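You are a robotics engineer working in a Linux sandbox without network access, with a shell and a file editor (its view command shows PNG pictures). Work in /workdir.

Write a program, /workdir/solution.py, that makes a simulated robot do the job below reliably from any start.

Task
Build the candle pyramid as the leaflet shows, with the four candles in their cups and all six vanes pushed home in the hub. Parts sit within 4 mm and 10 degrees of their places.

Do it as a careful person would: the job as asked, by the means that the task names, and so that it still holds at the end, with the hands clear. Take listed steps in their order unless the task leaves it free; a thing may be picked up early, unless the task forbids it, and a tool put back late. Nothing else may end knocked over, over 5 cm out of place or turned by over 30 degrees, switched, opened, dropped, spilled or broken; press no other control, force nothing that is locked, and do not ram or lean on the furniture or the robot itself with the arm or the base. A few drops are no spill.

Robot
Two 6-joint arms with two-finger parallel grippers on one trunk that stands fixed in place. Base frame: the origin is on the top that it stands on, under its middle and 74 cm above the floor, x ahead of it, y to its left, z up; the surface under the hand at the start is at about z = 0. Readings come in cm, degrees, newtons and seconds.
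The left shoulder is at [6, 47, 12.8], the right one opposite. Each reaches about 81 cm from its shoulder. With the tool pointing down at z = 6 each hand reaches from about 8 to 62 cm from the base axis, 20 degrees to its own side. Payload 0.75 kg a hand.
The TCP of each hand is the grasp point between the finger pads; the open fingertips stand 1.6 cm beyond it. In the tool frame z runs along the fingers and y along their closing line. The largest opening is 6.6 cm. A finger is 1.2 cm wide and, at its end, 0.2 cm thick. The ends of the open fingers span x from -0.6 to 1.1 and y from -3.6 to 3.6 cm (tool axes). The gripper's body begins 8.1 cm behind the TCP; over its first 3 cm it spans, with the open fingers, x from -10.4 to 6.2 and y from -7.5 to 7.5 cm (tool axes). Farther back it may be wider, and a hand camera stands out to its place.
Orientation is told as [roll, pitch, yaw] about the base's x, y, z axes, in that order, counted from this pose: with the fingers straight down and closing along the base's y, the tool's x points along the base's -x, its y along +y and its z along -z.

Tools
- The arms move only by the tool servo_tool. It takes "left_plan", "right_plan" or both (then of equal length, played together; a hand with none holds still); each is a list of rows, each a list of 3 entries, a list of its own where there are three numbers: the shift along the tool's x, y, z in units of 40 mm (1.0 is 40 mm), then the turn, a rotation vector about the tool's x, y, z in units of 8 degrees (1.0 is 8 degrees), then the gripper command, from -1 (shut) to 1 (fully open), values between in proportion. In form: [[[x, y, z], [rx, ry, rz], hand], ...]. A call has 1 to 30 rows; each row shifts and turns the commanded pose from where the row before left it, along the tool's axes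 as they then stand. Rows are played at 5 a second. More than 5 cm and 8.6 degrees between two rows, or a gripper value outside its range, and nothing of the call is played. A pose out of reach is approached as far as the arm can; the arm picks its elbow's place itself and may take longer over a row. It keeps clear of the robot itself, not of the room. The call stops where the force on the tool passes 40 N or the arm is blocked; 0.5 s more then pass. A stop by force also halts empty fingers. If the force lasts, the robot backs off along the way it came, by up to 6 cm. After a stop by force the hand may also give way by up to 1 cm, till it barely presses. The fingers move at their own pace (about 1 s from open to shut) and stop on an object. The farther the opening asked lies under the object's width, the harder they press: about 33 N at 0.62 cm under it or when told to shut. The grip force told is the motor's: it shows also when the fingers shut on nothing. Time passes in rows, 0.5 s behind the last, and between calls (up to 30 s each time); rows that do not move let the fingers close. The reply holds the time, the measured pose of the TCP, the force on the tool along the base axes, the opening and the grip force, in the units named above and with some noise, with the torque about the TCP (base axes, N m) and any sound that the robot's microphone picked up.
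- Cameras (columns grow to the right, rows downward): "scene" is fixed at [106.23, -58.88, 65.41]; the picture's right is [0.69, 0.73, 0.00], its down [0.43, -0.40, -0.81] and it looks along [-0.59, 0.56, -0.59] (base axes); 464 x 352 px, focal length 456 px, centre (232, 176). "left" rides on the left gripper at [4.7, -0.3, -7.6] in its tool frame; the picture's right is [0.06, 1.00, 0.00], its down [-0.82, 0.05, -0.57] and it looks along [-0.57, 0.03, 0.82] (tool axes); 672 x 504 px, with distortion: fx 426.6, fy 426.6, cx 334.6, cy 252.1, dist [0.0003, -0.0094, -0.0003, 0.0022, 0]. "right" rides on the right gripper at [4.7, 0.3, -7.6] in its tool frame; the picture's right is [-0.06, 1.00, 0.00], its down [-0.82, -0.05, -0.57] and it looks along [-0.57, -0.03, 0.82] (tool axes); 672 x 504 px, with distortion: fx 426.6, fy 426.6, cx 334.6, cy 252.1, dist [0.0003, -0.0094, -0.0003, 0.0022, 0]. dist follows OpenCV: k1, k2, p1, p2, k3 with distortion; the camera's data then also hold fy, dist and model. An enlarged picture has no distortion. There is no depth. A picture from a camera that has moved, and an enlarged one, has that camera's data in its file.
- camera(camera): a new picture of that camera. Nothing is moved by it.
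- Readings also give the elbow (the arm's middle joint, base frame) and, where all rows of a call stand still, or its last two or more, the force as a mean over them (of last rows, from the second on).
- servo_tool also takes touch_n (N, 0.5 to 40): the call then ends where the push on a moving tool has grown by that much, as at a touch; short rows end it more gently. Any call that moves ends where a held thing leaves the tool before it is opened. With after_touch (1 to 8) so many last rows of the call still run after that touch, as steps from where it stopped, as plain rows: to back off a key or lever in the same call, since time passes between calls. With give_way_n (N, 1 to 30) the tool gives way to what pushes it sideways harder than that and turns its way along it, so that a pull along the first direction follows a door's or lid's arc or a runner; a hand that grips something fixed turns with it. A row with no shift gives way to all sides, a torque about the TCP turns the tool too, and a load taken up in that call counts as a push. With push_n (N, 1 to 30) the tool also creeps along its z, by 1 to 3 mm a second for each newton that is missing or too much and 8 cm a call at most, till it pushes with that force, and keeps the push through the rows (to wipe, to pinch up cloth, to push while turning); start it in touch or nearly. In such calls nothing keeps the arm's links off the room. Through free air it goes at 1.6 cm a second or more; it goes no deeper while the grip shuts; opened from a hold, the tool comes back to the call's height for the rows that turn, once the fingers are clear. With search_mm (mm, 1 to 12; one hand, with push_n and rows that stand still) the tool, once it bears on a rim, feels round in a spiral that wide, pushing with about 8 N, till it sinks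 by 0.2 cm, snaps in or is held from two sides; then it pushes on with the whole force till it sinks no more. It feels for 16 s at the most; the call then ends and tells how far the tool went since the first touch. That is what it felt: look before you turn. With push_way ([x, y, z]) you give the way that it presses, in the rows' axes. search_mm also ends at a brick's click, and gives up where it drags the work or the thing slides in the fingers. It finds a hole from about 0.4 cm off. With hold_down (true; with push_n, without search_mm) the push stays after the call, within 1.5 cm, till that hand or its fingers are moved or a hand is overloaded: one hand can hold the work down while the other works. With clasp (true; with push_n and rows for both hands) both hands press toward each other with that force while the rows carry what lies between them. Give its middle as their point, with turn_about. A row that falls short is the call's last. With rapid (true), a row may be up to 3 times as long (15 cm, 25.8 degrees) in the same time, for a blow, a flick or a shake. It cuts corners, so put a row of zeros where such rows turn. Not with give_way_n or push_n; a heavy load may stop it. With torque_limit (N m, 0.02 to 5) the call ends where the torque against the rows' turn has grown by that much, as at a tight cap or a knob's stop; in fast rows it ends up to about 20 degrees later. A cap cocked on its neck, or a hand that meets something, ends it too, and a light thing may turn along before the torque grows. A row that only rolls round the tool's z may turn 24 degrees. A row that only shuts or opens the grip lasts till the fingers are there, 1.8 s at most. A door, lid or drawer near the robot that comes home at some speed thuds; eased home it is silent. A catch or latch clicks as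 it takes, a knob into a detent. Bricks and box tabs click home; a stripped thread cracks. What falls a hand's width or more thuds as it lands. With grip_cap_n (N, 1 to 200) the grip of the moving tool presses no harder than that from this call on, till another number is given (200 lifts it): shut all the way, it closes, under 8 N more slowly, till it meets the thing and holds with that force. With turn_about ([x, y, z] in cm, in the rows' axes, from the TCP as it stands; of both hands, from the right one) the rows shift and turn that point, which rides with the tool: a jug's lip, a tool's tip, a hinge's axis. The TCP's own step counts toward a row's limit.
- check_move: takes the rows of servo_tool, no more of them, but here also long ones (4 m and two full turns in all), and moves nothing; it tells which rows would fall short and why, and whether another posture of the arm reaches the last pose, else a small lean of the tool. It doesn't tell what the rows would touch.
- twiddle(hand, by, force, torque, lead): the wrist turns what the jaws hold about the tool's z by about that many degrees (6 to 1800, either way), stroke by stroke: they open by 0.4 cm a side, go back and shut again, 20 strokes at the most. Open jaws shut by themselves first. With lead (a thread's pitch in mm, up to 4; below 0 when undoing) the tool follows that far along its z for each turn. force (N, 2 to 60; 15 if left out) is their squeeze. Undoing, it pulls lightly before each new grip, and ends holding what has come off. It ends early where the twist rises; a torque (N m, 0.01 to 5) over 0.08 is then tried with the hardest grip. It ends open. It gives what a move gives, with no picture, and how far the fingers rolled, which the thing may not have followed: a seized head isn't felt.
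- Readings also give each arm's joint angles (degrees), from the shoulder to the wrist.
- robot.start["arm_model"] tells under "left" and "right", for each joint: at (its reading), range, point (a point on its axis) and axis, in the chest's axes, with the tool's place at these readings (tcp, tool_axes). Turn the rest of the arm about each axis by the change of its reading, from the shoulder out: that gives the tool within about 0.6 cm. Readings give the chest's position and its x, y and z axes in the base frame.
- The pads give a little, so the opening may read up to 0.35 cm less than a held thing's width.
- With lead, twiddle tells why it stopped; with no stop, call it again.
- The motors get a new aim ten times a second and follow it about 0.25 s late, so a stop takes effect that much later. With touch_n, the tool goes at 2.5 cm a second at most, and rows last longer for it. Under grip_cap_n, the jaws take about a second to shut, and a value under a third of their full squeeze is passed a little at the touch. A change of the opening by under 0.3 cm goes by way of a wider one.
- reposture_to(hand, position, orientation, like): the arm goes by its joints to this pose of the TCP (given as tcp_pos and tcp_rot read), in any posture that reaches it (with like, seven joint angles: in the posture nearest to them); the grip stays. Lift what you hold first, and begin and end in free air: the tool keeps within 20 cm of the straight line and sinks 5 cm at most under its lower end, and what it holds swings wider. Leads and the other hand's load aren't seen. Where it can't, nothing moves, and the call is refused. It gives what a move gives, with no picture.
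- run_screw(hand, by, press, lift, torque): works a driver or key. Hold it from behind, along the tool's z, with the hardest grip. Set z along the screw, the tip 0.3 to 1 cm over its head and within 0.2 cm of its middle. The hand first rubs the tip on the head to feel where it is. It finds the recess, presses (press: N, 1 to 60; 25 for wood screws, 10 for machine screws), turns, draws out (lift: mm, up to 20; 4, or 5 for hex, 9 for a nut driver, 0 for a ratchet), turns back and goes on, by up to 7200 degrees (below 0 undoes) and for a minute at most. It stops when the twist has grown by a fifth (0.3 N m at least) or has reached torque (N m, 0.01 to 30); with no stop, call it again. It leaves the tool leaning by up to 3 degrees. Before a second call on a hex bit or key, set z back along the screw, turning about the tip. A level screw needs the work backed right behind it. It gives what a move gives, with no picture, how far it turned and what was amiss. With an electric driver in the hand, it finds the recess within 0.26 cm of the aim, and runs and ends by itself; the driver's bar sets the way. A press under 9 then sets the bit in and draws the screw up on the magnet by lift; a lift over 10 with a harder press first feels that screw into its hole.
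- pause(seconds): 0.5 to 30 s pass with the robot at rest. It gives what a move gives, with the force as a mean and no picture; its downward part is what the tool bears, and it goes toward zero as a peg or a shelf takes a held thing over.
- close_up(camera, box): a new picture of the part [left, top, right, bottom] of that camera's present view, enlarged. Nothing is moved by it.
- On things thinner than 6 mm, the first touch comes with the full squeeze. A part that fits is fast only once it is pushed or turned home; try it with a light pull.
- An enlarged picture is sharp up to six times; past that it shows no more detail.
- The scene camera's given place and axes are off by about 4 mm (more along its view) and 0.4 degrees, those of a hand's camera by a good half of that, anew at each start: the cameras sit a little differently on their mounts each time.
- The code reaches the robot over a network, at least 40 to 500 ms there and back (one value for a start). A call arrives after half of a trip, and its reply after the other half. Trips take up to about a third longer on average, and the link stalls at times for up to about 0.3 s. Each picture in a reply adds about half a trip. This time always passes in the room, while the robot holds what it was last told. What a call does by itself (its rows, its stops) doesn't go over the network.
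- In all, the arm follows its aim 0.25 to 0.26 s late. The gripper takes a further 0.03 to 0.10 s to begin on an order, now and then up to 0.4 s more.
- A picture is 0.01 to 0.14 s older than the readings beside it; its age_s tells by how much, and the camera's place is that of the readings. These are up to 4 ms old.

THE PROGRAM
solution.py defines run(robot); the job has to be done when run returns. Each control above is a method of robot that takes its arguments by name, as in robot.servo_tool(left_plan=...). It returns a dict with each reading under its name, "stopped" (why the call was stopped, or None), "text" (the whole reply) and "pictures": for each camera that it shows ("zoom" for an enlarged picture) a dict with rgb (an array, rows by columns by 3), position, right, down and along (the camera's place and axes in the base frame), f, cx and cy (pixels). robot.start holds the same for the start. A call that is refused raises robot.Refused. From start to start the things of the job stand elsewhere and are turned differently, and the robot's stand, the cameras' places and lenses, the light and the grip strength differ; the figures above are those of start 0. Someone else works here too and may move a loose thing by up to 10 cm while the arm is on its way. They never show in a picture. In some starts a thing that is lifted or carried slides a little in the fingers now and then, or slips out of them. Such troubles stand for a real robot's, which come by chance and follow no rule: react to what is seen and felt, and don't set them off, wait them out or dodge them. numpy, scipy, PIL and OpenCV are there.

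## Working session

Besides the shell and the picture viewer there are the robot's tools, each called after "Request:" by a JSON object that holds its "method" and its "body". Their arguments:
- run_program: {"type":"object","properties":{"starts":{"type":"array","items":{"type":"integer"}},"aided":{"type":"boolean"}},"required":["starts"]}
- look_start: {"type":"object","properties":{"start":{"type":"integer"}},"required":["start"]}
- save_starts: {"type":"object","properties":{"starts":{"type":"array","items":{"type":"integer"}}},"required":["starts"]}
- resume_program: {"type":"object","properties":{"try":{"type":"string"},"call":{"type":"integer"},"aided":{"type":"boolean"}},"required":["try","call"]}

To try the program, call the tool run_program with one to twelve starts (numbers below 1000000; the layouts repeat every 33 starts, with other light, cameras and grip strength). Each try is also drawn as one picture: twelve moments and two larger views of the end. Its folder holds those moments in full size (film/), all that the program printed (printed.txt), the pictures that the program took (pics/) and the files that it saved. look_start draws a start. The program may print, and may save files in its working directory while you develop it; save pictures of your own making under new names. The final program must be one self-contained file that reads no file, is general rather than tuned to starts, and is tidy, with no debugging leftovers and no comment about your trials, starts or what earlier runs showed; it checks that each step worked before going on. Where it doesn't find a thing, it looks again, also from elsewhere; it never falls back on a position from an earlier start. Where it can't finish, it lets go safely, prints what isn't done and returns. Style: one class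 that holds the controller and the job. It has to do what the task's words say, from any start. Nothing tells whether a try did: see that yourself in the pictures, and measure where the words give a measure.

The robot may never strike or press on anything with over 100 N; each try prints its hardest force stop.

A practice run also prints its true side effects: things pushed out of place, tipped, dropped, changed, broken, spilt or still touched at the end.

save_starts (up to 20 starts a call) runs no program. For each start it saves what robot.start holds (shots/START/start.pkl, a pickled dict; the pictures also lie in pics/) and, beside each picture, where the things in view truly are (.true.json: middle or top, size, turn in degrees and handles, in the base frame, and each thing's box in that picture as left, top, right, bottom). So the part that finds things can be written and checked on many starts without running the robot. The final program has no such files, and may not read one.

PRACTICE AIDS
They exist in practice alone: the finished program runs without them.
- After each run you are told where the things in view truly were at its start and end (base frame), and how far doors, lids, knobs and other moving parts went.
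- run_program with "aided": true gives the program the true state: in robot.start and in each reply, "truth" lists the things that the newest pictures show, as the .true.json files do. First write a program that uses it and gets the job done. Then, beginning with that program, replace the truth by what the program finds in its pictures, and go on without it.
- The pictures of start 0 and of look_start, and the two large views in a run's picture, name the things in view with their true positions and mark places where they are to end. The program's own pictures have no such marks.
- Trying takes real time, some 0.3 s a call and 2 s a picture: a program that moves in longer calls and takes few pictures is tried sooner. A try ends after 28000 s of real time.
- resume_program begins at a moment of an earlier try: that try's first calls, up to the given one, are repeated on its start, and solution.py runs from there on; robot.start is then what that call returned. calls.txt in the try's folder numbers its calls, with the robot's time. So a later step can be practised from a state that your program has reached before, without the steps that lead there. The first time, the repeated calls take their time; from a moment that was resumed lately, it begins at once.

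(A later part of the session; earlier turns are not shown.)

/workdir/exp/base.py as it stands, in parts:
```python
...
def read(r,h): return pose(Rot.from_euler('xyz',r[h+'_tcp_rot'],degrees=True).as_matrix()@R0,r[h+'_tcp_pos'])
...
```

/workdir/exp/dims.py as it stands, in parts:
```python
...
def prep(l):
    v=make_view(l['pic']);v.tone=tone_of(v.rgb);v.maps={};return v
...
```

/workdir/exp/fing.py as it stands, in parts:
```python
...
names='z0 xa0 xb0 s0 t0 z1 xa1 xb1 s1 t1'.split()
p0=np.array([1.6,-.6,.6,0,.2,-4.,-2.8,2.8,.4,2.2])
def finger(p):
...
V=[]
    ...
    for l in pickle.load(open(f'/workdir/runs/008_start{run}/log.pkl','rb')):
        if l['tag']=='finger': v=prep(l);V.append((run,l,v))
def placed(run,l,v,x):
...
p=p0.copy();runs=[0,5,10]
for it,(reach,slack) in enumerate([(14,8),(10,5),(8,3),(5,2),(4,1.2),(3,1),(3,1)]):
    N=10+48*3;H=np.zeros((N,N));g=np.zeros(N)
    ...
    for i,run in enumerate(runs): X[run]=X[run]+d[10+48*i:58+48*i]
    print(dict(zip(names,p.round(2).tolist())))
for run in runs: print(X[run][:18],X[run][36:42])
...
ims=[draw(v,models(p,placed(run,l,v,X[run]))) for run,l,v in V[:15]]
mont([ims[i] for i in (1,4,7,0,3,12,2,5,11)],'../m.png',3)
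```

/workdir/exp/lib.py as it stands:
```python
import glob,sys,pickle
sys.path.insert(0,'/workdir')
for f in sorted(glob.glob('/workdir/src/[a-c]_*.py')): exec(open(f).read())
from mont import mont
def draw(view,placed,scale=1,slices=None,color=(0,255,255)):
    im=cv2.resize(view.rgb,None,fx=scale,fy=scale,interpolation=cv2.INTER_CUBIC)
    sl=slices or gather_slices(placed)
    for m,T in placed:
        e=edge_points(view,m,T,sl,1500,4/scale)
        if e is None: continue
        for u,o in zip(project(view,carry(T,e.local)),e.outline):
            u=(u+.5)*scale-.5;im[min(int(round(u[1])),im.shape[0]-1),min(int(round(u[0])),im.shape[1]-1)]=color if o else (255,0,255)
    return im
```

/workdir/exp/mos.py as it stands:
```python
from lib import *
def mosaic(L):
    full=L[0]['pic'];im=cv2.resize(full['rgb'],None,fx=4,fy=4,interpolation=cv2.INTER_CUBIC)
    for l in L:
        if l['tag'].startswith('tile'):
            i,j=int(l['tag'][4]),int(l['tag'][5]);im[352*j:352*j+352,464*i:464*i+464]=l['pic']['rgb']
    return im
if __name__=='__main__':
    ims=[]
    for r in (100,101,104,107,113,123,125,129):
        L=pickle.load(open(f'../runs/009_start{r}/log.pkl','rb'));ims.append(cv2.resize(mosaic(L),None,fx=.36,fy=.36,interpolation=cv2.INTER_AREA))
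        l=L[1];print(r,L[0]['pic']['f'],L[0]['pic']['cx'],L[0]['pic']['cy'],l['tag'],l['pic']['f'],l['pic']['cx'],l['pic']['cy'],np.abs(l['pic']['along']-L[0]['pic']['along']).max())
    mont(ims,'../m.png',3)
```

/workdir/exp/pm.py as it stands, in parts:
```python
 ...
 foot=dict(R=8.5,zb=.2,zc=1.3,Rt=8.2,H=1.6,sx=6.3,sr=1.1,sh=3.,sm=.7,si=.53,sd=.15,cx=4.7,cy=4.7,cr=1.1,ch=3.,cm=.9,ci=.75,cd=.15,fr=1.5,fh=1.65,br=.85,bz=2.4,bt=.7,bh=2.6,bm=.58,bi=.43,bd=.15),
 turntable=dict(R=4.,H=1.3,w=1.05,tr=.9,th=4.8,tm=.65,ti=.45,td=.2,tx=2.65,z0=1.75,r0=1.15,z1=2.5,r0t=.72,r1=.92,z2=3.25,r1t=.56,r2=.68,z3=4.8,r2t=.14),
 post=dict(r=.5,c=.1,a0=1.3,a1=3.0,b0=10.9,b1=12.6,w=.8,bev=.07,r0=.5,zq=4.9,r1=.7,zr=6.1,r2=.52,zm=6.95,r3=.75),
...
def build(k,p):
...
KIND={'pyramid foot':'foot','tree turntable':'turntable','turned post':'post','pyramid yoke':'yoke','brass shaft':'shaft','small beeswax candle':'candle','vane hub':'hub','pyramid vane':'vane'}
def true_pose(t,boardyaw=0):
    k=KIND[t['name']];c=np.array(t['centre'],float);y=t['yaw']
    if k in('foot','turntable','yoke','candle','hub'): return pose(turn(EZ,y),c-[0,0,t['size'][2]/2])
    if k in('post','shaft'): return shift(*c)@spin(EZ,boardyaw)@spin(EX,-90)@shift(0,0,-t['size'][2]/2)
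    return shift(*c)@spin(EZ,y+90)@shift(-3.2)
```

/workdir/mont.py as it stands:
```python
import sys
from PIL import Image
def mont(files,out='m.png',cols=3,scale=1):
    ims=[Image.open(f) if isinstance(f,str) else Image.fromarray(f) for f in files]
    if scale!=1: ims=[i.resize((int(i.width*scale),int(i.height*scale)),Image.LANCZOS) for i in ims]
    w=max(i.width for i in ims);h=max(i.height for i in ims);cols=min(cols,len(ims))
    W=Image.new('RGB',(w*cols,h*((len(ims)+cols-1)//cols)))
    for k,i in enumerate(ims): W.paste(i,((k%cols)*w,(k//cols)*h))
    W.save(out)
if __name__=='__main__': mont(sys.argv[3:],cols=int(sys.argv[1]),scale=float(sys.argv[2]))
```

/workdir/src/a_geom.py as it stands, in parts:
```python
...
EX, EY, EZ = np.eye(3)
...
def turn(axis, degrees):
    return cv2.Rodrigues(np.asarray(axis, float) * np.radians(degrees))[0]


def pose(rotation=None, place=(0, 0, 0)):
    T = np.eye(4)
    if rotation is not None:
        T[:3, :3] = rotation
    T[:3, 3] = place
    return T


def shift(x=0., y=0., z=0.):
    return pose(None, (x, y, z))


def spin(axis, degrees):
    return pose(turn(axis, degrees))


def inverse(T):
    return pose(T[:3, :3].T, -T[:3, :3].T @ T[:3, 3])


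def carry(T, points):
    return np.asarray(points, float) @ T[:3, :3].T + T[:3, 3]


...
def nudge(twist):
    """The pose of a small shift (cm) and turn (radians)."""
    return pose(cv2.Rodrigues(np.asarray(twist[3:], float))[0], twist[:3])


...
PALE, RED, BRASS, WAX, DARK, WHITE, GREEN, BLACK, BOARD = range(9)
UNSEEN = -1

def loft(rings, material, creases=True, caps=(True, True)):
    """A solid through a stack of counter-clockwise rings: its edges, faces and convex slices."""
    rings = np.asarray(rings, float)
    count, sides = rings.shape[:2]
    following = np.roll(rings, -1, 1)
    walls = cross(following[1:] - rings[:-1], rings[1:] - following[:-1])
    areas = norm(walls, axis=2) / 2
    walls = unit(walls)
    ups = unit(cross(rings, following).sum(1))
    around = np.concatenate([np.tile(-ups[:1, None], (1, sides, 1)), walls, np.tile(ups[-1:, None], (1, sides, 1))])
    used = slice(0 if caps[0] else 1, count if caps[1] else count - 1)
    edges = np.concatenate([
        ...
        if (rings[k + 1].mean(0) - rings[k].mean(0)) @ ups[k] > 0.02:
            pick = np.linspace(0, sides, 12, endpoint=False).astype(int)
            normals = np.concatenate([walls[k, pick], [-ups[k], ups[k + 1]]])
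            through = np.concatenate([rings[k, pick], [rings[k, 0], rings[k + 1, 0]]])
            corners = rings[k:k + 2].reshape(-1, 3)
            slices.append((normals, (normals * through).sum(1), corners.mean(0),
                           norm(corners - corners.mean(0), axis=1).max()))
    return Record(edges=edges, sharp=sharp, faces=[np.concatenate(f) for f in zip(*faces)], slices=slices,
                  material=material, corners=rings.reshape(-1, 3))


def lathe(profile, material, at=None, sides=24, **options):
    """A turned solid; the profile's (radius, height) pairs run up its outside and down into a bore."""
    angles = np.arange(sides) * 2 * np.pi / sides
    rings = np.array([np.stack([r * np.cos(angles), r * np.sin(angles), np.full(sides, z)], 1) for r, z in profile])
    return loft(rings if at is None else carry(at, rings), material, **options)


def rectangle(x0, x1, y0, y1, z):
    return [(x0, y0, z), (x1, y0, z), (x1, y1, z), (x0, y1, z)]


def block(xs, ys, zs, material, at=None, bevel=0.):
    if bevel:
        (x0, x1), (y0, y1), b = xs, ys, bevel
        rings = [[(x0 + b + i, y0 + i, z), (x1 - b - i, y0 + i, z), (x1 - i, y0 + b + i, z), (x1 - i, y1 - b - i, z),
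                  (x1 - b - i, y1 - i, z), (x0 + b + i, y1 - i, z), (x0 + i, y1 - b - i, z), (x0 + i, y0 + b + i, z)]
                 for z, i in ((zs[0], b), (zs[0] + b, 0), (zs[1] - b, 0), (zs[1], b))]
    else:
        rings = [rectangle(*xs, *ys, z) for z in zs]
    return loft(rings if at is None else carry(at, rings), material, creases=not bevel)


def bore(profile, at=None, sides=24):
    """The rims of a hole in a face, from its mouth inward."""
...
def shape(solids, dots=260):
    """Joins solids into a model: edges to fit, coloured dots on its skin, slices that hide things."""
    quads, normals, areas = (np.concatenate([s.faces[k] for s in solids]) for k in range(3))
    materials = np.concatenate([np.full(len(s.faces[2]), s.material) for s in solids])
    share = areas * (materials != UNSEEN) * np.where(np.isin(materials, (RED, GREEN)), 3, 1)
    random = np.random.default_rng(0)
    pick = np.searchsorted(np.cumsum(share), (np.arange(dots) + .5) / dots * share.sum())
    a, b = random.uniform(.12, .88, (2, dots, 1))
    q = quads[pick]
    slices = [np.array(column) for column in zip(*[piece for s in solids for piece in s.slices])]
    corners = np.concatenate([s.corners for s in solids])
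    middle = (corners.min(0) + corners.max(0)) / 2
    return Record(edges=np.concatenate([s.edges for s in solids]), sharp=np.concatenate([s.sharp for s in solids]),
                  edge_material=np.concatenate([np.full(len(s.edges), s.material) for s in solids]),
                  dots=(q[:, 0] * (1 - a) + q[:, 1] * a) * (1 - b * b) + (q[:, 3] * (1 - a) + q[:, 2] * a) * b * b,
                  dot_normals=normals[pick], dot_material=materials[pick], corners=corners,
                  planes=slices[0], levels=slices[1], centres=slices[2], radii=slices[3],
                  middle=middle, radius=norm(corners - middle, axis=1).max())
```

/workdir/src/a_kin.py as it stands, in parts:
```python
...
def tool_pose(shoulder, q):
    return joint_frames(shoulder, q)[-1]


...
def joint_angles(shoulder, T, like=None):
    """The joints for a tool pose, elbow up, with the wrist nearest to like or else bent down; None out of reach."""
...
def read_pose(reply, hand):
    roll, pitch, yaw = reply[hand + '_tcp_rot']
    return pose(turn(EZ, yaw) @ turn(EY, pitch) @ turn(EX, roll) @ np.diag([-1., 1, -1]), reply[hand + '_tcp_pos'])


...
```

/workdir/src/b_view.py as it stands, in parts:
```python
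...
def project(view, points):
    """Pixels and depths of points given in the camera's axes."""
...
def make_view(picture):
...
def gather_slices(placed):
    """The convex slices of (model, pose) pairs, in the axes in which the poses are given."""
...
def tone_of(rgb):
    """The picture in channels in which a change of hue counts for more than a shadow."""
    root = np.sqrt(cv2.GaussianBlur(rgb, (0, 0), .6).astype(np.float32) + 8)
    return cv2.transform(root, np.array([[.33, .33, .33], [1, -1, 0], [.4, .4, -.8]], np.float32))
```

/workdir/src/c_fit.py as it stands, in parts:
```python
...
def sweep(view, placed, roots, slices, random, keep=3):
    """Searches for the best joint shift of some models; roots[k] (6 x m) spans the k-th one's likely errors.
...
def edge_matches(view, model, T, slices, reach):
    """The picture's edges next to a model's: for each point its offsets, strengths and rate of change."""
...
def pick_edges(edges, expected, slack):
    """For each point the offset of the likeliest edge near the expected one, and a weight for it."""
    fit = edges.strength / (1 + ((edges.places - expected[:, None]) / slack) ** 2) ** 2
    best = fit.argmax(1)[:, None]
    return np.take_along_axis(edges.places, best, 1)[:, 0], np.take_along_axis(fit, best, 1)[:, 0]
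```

View /workdir/m.png

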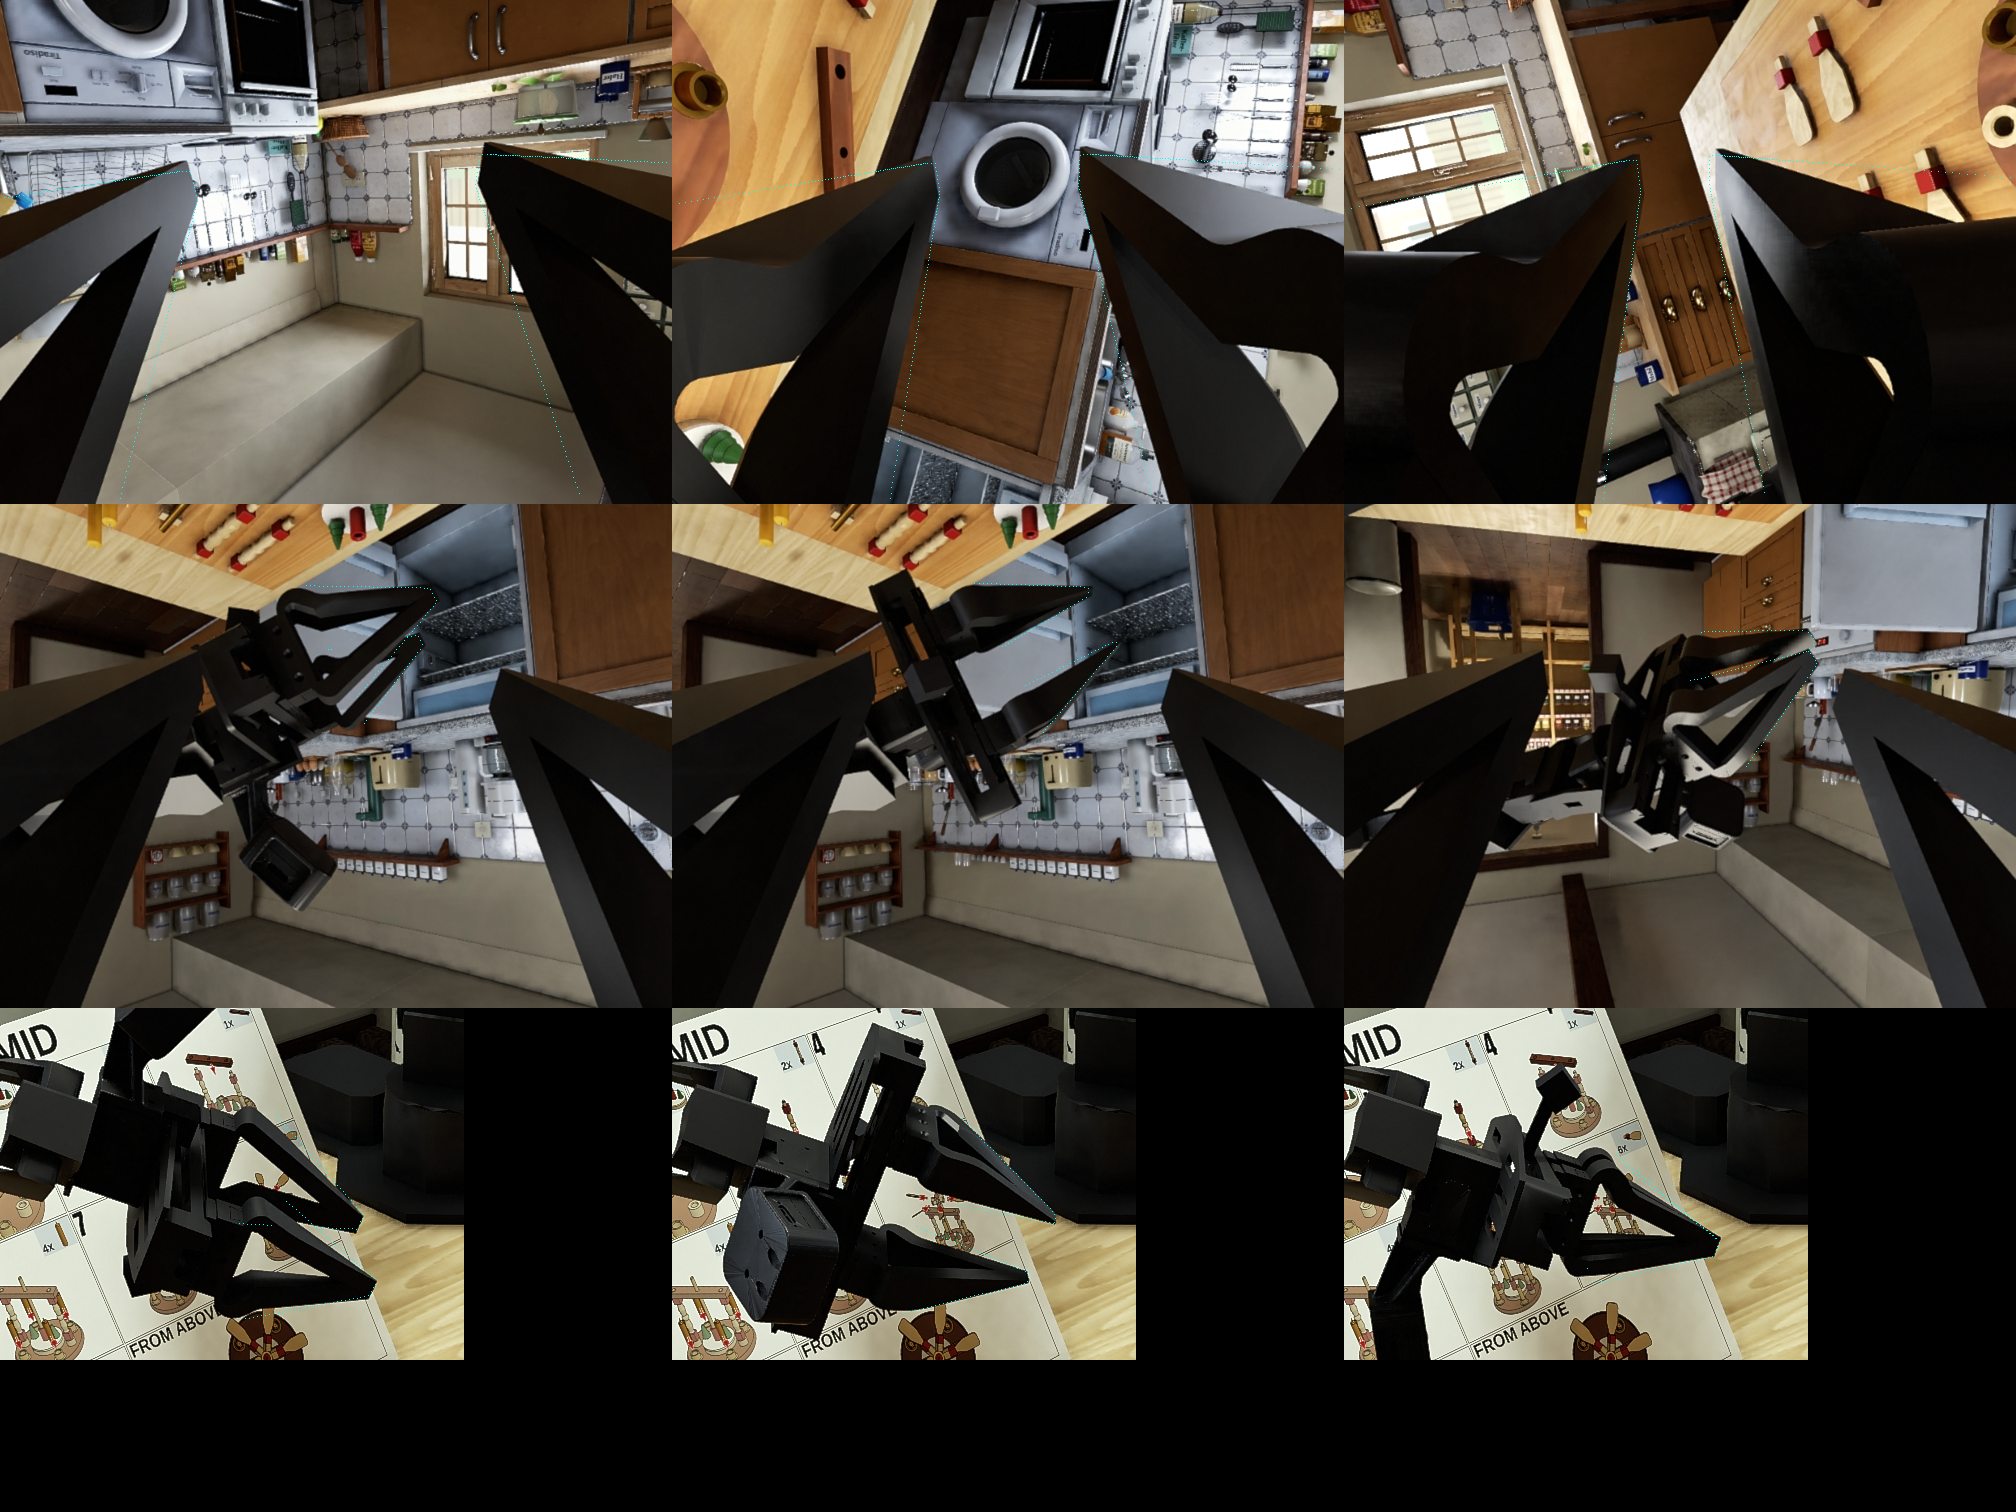

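```bash
cd /workdir/exp; python3 - <<'E'
s=open('fing.py').read()
s=s.replace("p0=np.array([1.6,-.6,.6,0,.2,-4.,-2.8,2.8,.4,2.2])","p0=np.array([1.65,-.2,.8,0,.17,-4.,-2.3,2.3,.85,2.35])")
s=s.replace("[(14,8),(10,5),(8,3),(5,2),(4,1.2),(3,1),(3,1)]","[(24,16),(20,12),(16,8),(14,6),(10,5),(8,3),(6,3),(5,2),(4,1.2),(3,1),(3,1)]")
s=s.replace("    print(dict(zip","    if it%3==1: print(dict(zip")
s=s.replace("mont([ims[i] for i in (1,4,7,0,3,12,2,5,11)],'../m.png',3)","mont([ims[i] for i in (1,4,7,0,3,12)],'../m.png',3)")
s=s.replace("v=prep(l);V.append","v=prep(l);v.tone=np.minimum(v.tone,[8.5,0,0]).clip(0).astype(np.float32)*2;V.append")
open('fing.py','w').write(s)
E
time python3 fing.py
```

```text
{'z0': 1.69, 'xa0': -0.13, 'xb0': 0.84, 's0': -0.02, 't0': 0.12, 'z1': -4.0, 'xa1': -2.38, 'xb1': 2.09, 's1': 0.82, 't1': 2.58}
{'z0': 1.67, 'xa0': -0.11, 'xb0': 0.86, 's0': -0.01, 't0': 0.13, 'z1': -4.0, 'xa1': -2.33, 'xb1': 2.03, 's1': 0.71, 't1': 2.6}
{'z0': 1.71, 'xa0': -0.1, 'xb0': 0.85, 's0': 0.02, 't0': 0.13, 'z1': -4.0, 'xa1': -2.29, 'xb1': 2.0, 's1': 0.67, 't1': 2.65}
{'z0': 1.74, 'xa0': -0.11, 'xb0': 0.85, 's0': 0.03, 't0': 0.14, 'z1': -4.0, 'xa1': -2.3, 'xb1': 1.99, 's1': 0.67, 't1': 2.67}
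[ 0.46  0.17  0.17 -0.15  0.5   0.01  0.12 -0.41 -0.08 -1.13  2.23  1.69 -0.01  0.04  0.31 -0.3   0.07  0.01] [-0.04 -0.04 -0.55  0.14  0.15  0.08]
[ 0.04 -0.18 -0.13  0.27  0.07 -0.08 -0.73 -0.02 -0.42  2.53  0.73  1.27  0.01  0.04 -0.35  0.09 -0.05  0.1 ] [-0.19  0.02  0.02 -0.17 -0.09  0.39]
[-0.2  -0.1  -0.23  0.03  0.25  0.16  1.45 -0.16 -0.57 -3.62 -1.17  6.41  0.19 -0.07  0.99  0.18  0.04 -0.21] [-0.09  0.33  0.01 -0.37 -0.57 -0.07]
real	0m26.401s
user	0m42.961s
sys	0m0.412s
```

View /workdir/m.png

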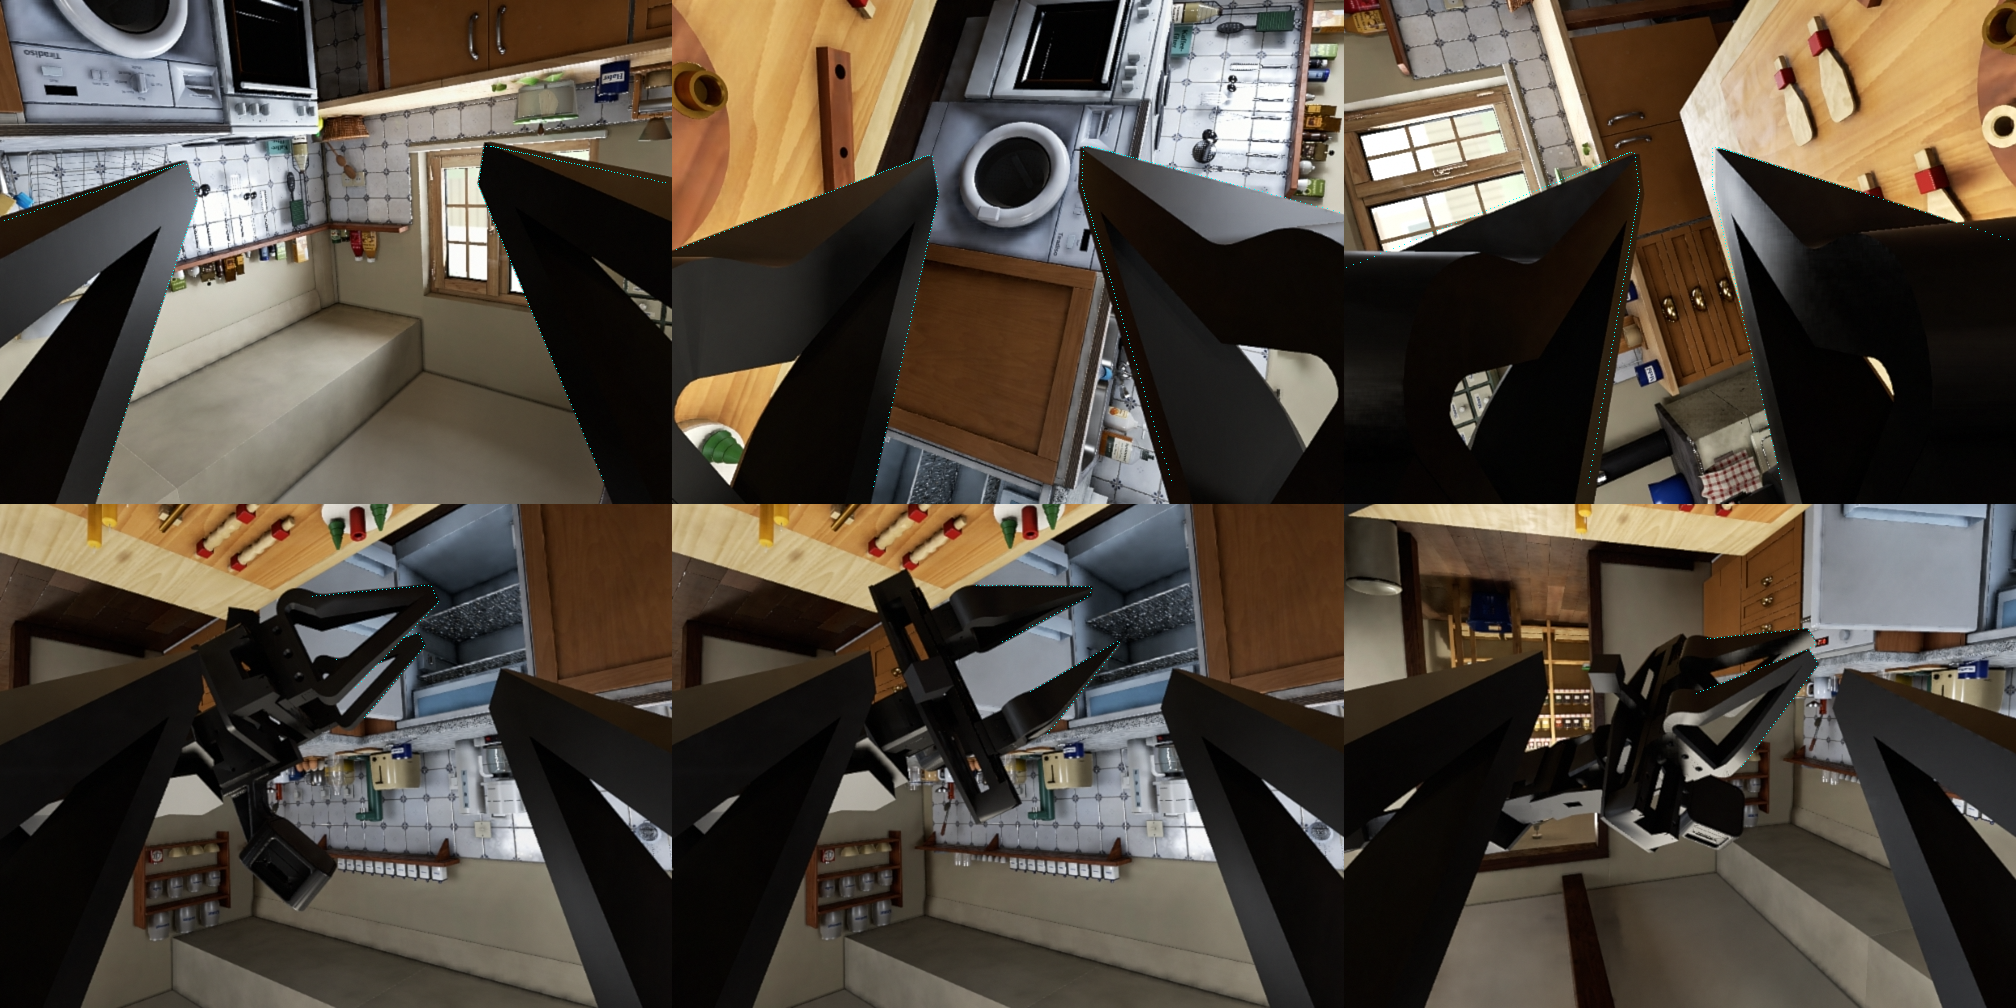

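```bash
cd /workdir/exp
cat > rect.py <<'E'
from dims import *
from mos import mosaic
np.set_printoptions(precision=2,suppress=True,linewidth=200)
P=json.load(open('P.json'));f=P['foot']
for k in ('R','Rt','sx','cx','cy','sr','cr','cm','fr','br'): f[k]*=1.014
f.update(cd=.1,ci=.75,cm=.85,bt=.68,bm=.56,bi=.45,bd=.1,sm=.63,si=.52,sd=.12)
M={k:build(k,p) for k,p in P.items()}
out={};ims=[]
for r in (100,101,104,107,113,123,125,129):
    L=pickle.load(open(f'../runs/009_start{r}/log.pkl','rb'));p=dict(L[0]['pic']);p.update(rgb=mosaic(L),f=p['f']*4,cx=928,cy=704)
    v=prep(dict(pic=p));T=v.told.copy();tr=L[0]['truth'];by=[t for t in tr if 'candle' in t['name']][0]['yaw']-90
    things=[(M[KIND[t['name']]],true_pose(t,by)) for t in tr if KIND[t['name']] in('foot','candle','post','shaft') or (KIND[t['name']]=='turntable' and t['tilt']==0)]
    root=np.diag([.3,.3,.6,.007,.007,.007]);U=inverse(T)
    U=nudge(root@sweep(v,[(m,U@X) for m,X in things],[root]*len(things),None,rng)[0])@U
    for reach,slack in((5,2),(3,1),(3,1)):
        H=np.diag(1/np.diag(root)**2);g=np.zeros(6)
        for m,X in things:
            e=edge_matches(v,m,U@X,gather_slices([(m,U@X)]),reach);rr,w=pick_edges(e,np.zeros(len(e.rates)),slack);H+=e.rates.T@(e.rates*w[:,None]);g+=e.rates.T@(w*rr)
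        U=nudge(np.linalg.solve(H,g))@U
    S=[t for t in tr if 'shaft' in t['name']][0]['centre'];B=shift(S[0],S[1],0)@spin(EZ,by);out[r]=(U,B)
    if r in(100,104,107,129):
        y,x=np.meshgrid(np.arange(-22,74,.1),np.arange(-38,28,.1));W=carry(U@B,np.stack([x,y,np.full(x.shape,1.4)],-1))
        im=cv2.remap(v.rgb,project(v,W).astype(np.float32),None,cv2.INTER_LINEAR);im[80::100,::4]=(0,0,255);im[::4,20::100]=(0,0,255);ims.append(im);print(r,S,by)
pickle.dump(out,open('scenecal.pkl','wb'));mont(ims,'../m.png',2)
E
python3 rect.py
```

```text
100 [47.6, -22.5, 2.6] 0.0
104 [48.0, -22.0, 2.6] 0.0
107 [47.1, -28.5, 2.6] -1.0
129 [47.4, -21.9, 2.6] 0.0
```

View /workdir/m.png

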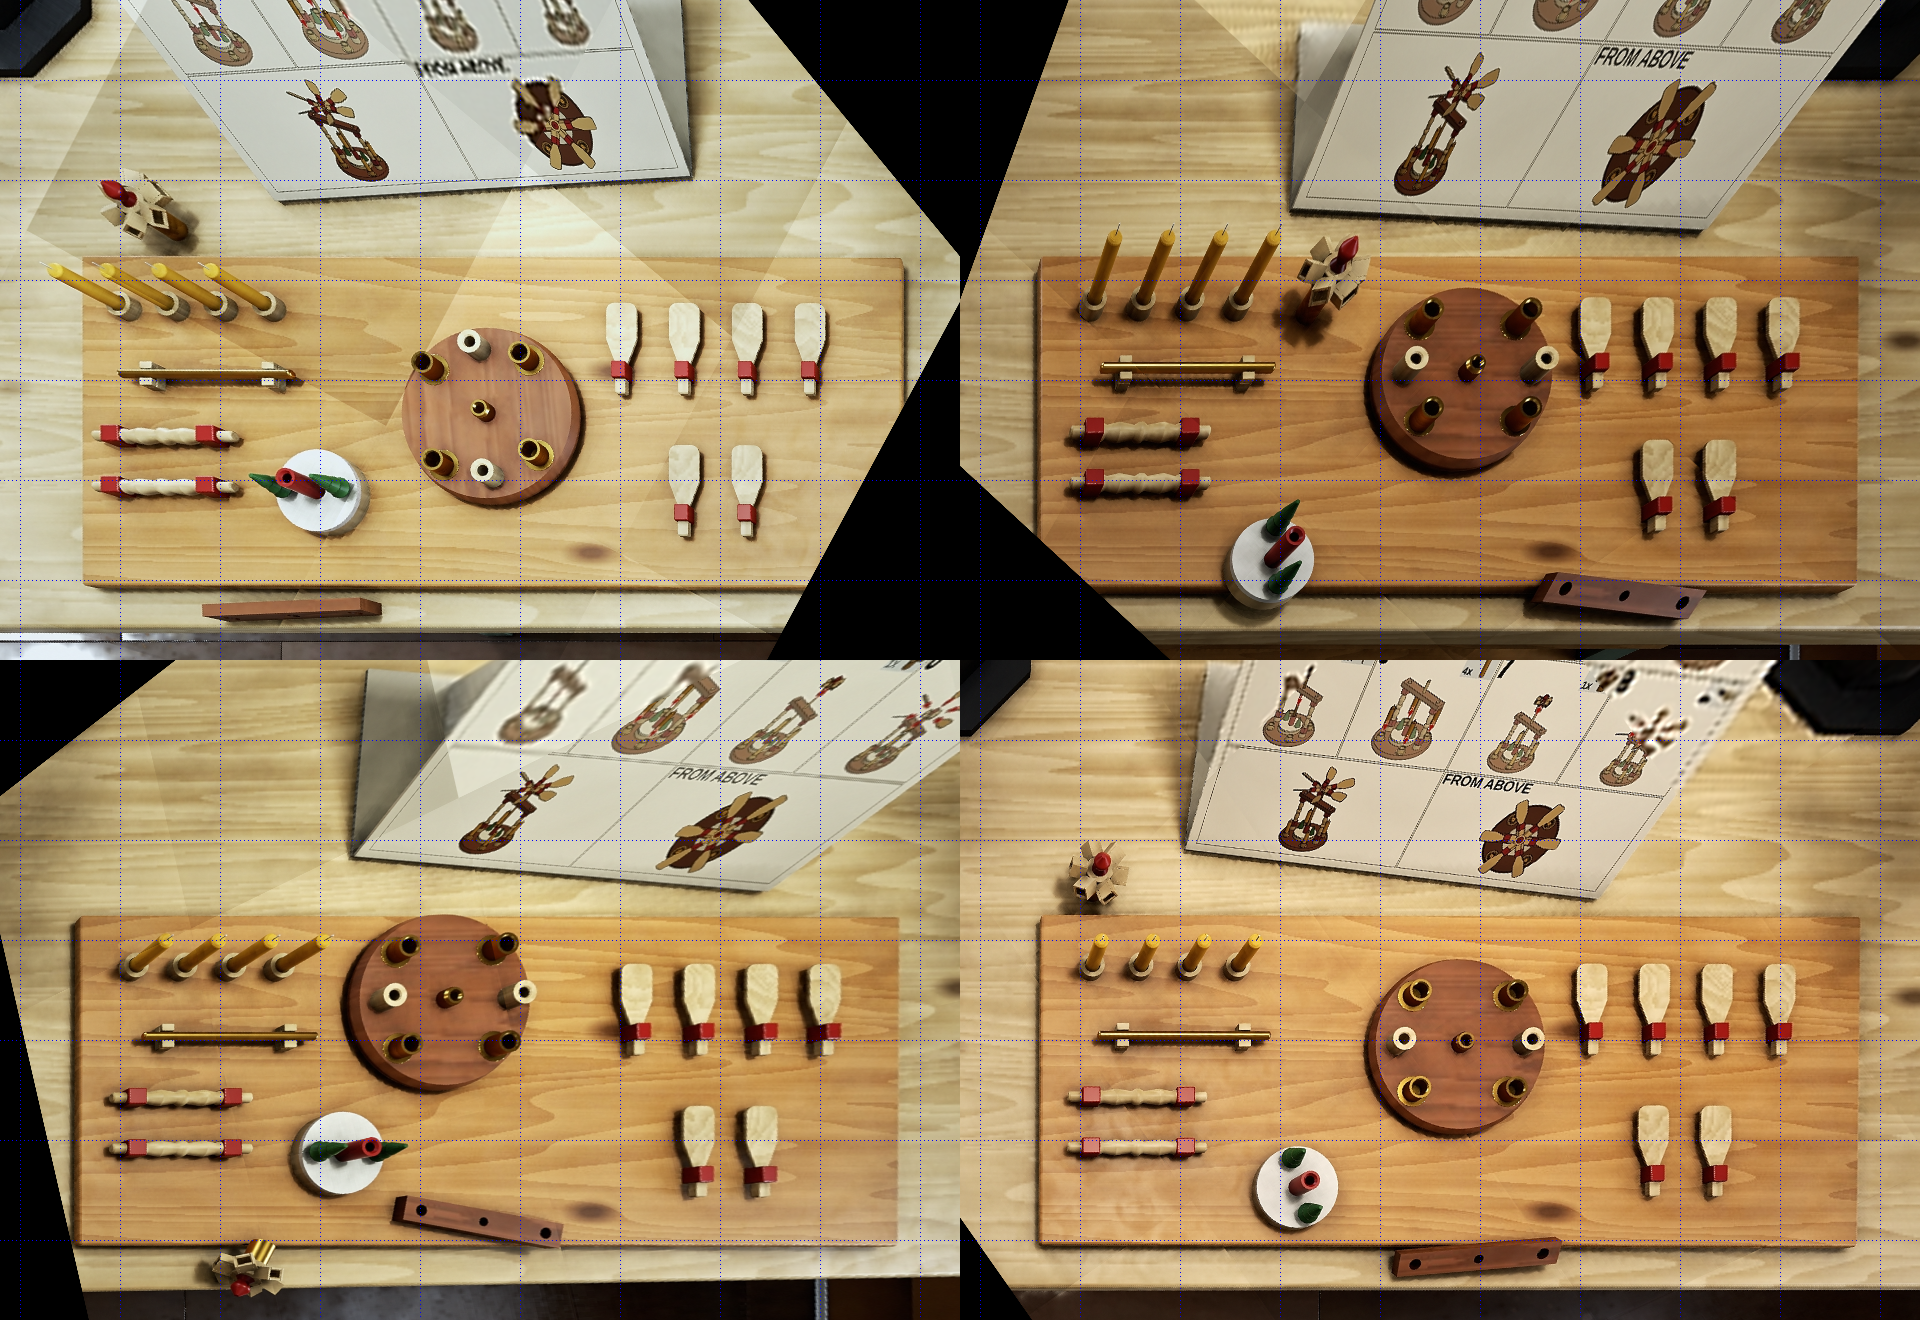

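```bash
cd /workdir; python3 - <<'E'
s=open('src/a_geom.py').read()
old=s[s.index('def loft('):s.index('    count, sides = rings.shape[:2]')]
new='''def loft(rings, material, at=None, creases=True, caps=(True, True), turned=False):
    """A solid through a stack of counter-clockwise rings: its edges, faces, convex slices and bounding box."""
    rings, at = np.asarray(rings, float), np.eye(4) if at is None else at
    low, high = rings.min((0, 1)), rings.max((0, 1))
    half = (high - low) / 2
    box = inverse(at @ shift(*(low + half))), np.r_[0, 0, half[2], half[0]] if turned else np.r_[half, 0]
    rings = carry(at, rings)
'''
s=s.replace(old,new)
s=s.replace("material=material, corners=rings.reshape(-1, 3))","material=material, corners=rings.reshape(-1, 3), box=box)")
s=s.replace("return loft(rings if at is None else carry(at, rings), material, **options)","return loft(rings, material, at, turned=True, **options)")
s=s.replace("return loft(rings if at is None else carry(at, rings), material, creases=not bevel)","return loft(rings, material, at, creases=not bevel)")
s=s.replace("""    middle = (corners.min(0) + corners.max(0)) / 2
""","""    middle = (corners.min(0) + corners.max(0)) / 2
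    frames, sizes = (np.array(column) for column in zip(*[s.box for s in solids if s.material != UNSEEN]))
""")
s=s.replace("""                  middle=middle, radius""","""                  box_frames=frames, box_sizes=sizes, middle=middle, radius""")
open('src/a_geom.py','w').write(s)
E
cat > src/a_parts.py <<'E'


# ---------------------------------------------------------------- the things of the job

BOARD_TOP, TABLE_EDGE = 1.4, 20.
POST_X, CUP_XY, POST_LENGTH, SHAFT_LENGTH, TENON = 6.2, 4.667, 13.7, 17., 1.3
CUPS = [(x * CUP_XY, y * CUP_XY) for x in (-1, 1) for y in (-1, 1)]
HOLDERS = [(-11.15, y) for y in (-36.1, -31.3, -26.5, -21.7)]
SOCKETS = [spin(EZ, 60 * k) @ shift(2.8, 0, 3.6) @ spin(EY, -8) @ spin(EX, 30) for k in range(6)]


def tube(radius, heights, mouth, hole, material, at=None):
    """An upright tube with a chamfered mouth."""
    low, high = heights
    solid = lathe([(radius, low), (radius, high), (mouth, high), (hole, high + hole - mouth), (hole, low)],
                  material, at, caps=(True, False))
    return solid


def foot_model():
    solids = [lathe([(8.68, .2), (8.68, .5), (8.3, 1.6)], DARK, sides=64), tube(.89, (1.6, 2.6), .56, .45, BRASS)]
    solids += [tube(1.1, (1.6, 3), .63, .52, PALE, shift(x)) for x in (-POST_X, POST_X)]
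    for x, y in CUPS:
        solids += [tube(1.05, (1.65, 3), .85, .75, BRASS, shift(x, y)), bore([(1.5, 1.65)], shift(x, y))]
    return shape(solids)


def turntable_model():
    tiers = [(1.02, 2), (.6, 2.73)], [(.8, 2.73), (.5, 3.44)], [(.61, 3.44), (.18, 4.8)]
    return shape([lathe([(4, 0), (4, 1)], PALE, sides=48), lathe([(4, 1), (4, 1.4)], WHITE, sides=48),
                  tube(.89, (1.4, 4.4), .65, .45, RED)]
                 + [lathe(tier, GREEN, shift(x)) for x in (-2.8, 2.8) for tier in tiers])


def post_model():
    half = [(.48, 3.06), (.78, 4.7), (.56, 6.21)]
    turned = half + [(.85, POST_LENGTH / 2)] + [(r, POST_LENGTH - z) for r, z in half[::-1]]
    solids = [lathe(turned, PALE, creases=False, caps=(False, False))]
    for end in (np.eye(4), shift(z=POST_LENGTH) @ spin(EX, 180)):
        solids += [lathe([(.4, 0), (.5, .1), (.5, TENON)], PALE, end, creases=False),
                   block((-.79, .79), (-.79, .79), (TENON, 3.06), RED, end, bevel=.07)]
    return shape(solids)


def yoke_model():
    holes = [bore([(r, 1.2)], face @ shift(x)) for x, r in ((-POST_X, .55), (0, .44), (POST_X, .55))
             for face in (np.eye(4), shift(z=1.2) @ spin(EX, 180))]
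    return shape([block((-7.8, 7.8), (-1.2, 1.2), (0, 1.2), DARK)] + holes)


def shaft_model():
    return shape([lathe([(.34, 0), (.4, .06), (.4, SHAFT_LENGTH - .06), (.34, SHAFT_LENGTH)], BRASS, creases=False)])


def candle_model():
    return shape([lathe([(.6, 0), (.69, .1), (.69, 4.8), (.46, 5.02)], WAX, creases=False)])


def hub_model():
    solids = [lathe([(1.04, 0), (1.04, 2.5)], BRASS), lathe([(1.4, 2.5), (1.4, 3.7), (.75, 4)], PALE),
              lathe([(.78, 4), (.52, 4.35), (.8, 5.22), (.17, 6)], RED, creases=False)]
    for socket in SOCKETS:
        mouth = loft([rectangle(-.43 - k, .43 + k, -.63 - k, .63 + k, z) for k, z in ((.05, 0), (0, 0), (0, -.1))],
                     UNSEEN, socket @ spin(EY, 90), caps=(False, False))
        mouth.edges, mouth.sharp = mouth.edges[:4], np.ones(4, bool)
        solids += [block((-1.7, 0), (-.78, .78), (-.58, .58), PALE, socket), mouth]
    return shape(solids)


def vane_model():
    side = [(1.6, -.6), (4, -1.5), (7, -1.5), (7.48, -1.3), (7.68, -.82)]
    outline = side + [(x, -y) for x, y in side[::-1]]
    return shape([block((-TENON, 0), (-.5, .5), (-.3, .3), PALE), block((0, 1.6), (-.7, .7), (-.7, .7), RED, bevel=.085),
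                  loft([[(x, y, z) for x, y in outline] for z in (-.1, .1)], PALE)])


def board_model():
    """The board with its candle holders and the shaft's cradles; the origin is on the table under its middle."""
    solids = [block((-16.5, 16.5), (-41, 41), (0, BOARD_TOP), BOARD)]
    solids += [tube(1.3, (BOARD_TOP, 2.6), .9, .8, PALE, shift(*at)) for at in HOLDERS]
    solids += [block((-5.5, -2.8), (y - .6, y + .6), (BOARD_TOP, 2.5), PALE) for y in (-33.3, -20.9)]
    return shape(solids)


def stand_model():
    """The leaflet's stand; the origin is under the middle of its lower edge."""
    return shape([block((-.4, 0), (-20.5, 20.5), (0, 30), WHITE, spin(EY, -35))])


def finger_model(side):
    """A finger whose tip touches the plane y = 0 from this side."""
    rings = [rectangle(x0, x1, *sorted((side * y0, side * y1)), z)
             for x0, x1, y0, y1, z in ((-2.3, 2, .67, 2.67, -4), (-.11, .85, .02, .14, 1.72))]
    return shape([loft(rings, BLACK, creases=False)], dots=60)


def palm_model():
    """The gripper behind the fingers: rail, motor, wrist, and the cameras on both sides."""
    return shape([block((-2.6, 2.6), (-7.5, 7.5), (-11, -8.1), BLACK), block((-3.5, 2.6), (-2.6, 2.6), (-17, -11), BLACK),
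                  block((-3, 3), (-3, 3), (-23, -17), BLACK), block((2.6, 6.2), (-1.3, 1.3), (-9.6, -7.75), BLACK),
                  block((-10.4, -5.6), (-2.2, 2.2), (-13.5, -9), BLACK), block((-7, -3.5), (-1.5, 1.5), (-16, -12.5), BLACK)])
E
cat > exp/chk1.py <<'E'
from lib import *
def true_place(t,by=0):
    c=np.array(t['centre'],float);return pose(turn(EZ,t['yaw']),c-[0,0,t['size'][2]/2])
def prep(l):
    v=make_view(l['pic']);v.tone=tone_of(v.rgb);v.maps={};return v
from mos import mosaic
cal=pickle.load(open('scenecal.pkl','rb'));ims=[]
for r,(sx,sy,syaw) in ((104,(-16,27.8,-3)),(100,(-19,26.5,3.5))):
    L=pickle.load(open(f'../runs/009_start{r}/log.pkl','rb'));p=dict(L[0]['pic']);p.update(rgb=mosaic(L),f=p['f']*4,cx=928,cy=704)
    v=prep(dict(pic=p));U,B=cal[r]
    im=draw(v,[(board_model(),U@B@shift(4.15,27.1)),(stand_model(),U@B@shift(sx-1.5,sy+(3.8 if r==104 else -1))@spin(EZ,syaw))],color=(0,0,255))
    c=project(v,carry(U@B,[-3,-2,2])).astype(int);ims.append(cv2.resize(im[max(c[1]-125,0):c[1]+125,c[0]-168:c[0]+168],None,fx=2,fy=2))
    ims.append(cv2.resize(cv2.erode(im,np.ones((2,2),np.uint8)),None,fx=.36,fy=.36,interpolation=cv2.INTER_AREA))
L=pickle.load(open(f'/workdir/runs/008_start0/log.pkl','rb'));p,X=pickle.load(open('fing.pkl','rb'));x=X[0];D=np.array([1,1,1,.01745,.01745,.01745])
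for l in [l for l in L if l['tag']=='finger' and l['cam']=='scene'][:5]:
    v=prep(l);v.rgb=(255*(v.rgb/255.)**.6).astype(np.uint8);q=joint_angles(np.array([6,-47,12.8]),read_pose(l['state'],'right'));T=inverse(v.told@nudge(x[36:42]*D))@shift(6,-47,12.8)@nudge(x[:6]*D)@tool_pose((0,0,0),q+x[6:12])
    ims.append(draw(v,[(palm_model(),T)],1.44))
mont(ims,'../m.png',3)
E
cd exp; python3 chk1.py
```

```text
(no output)
```

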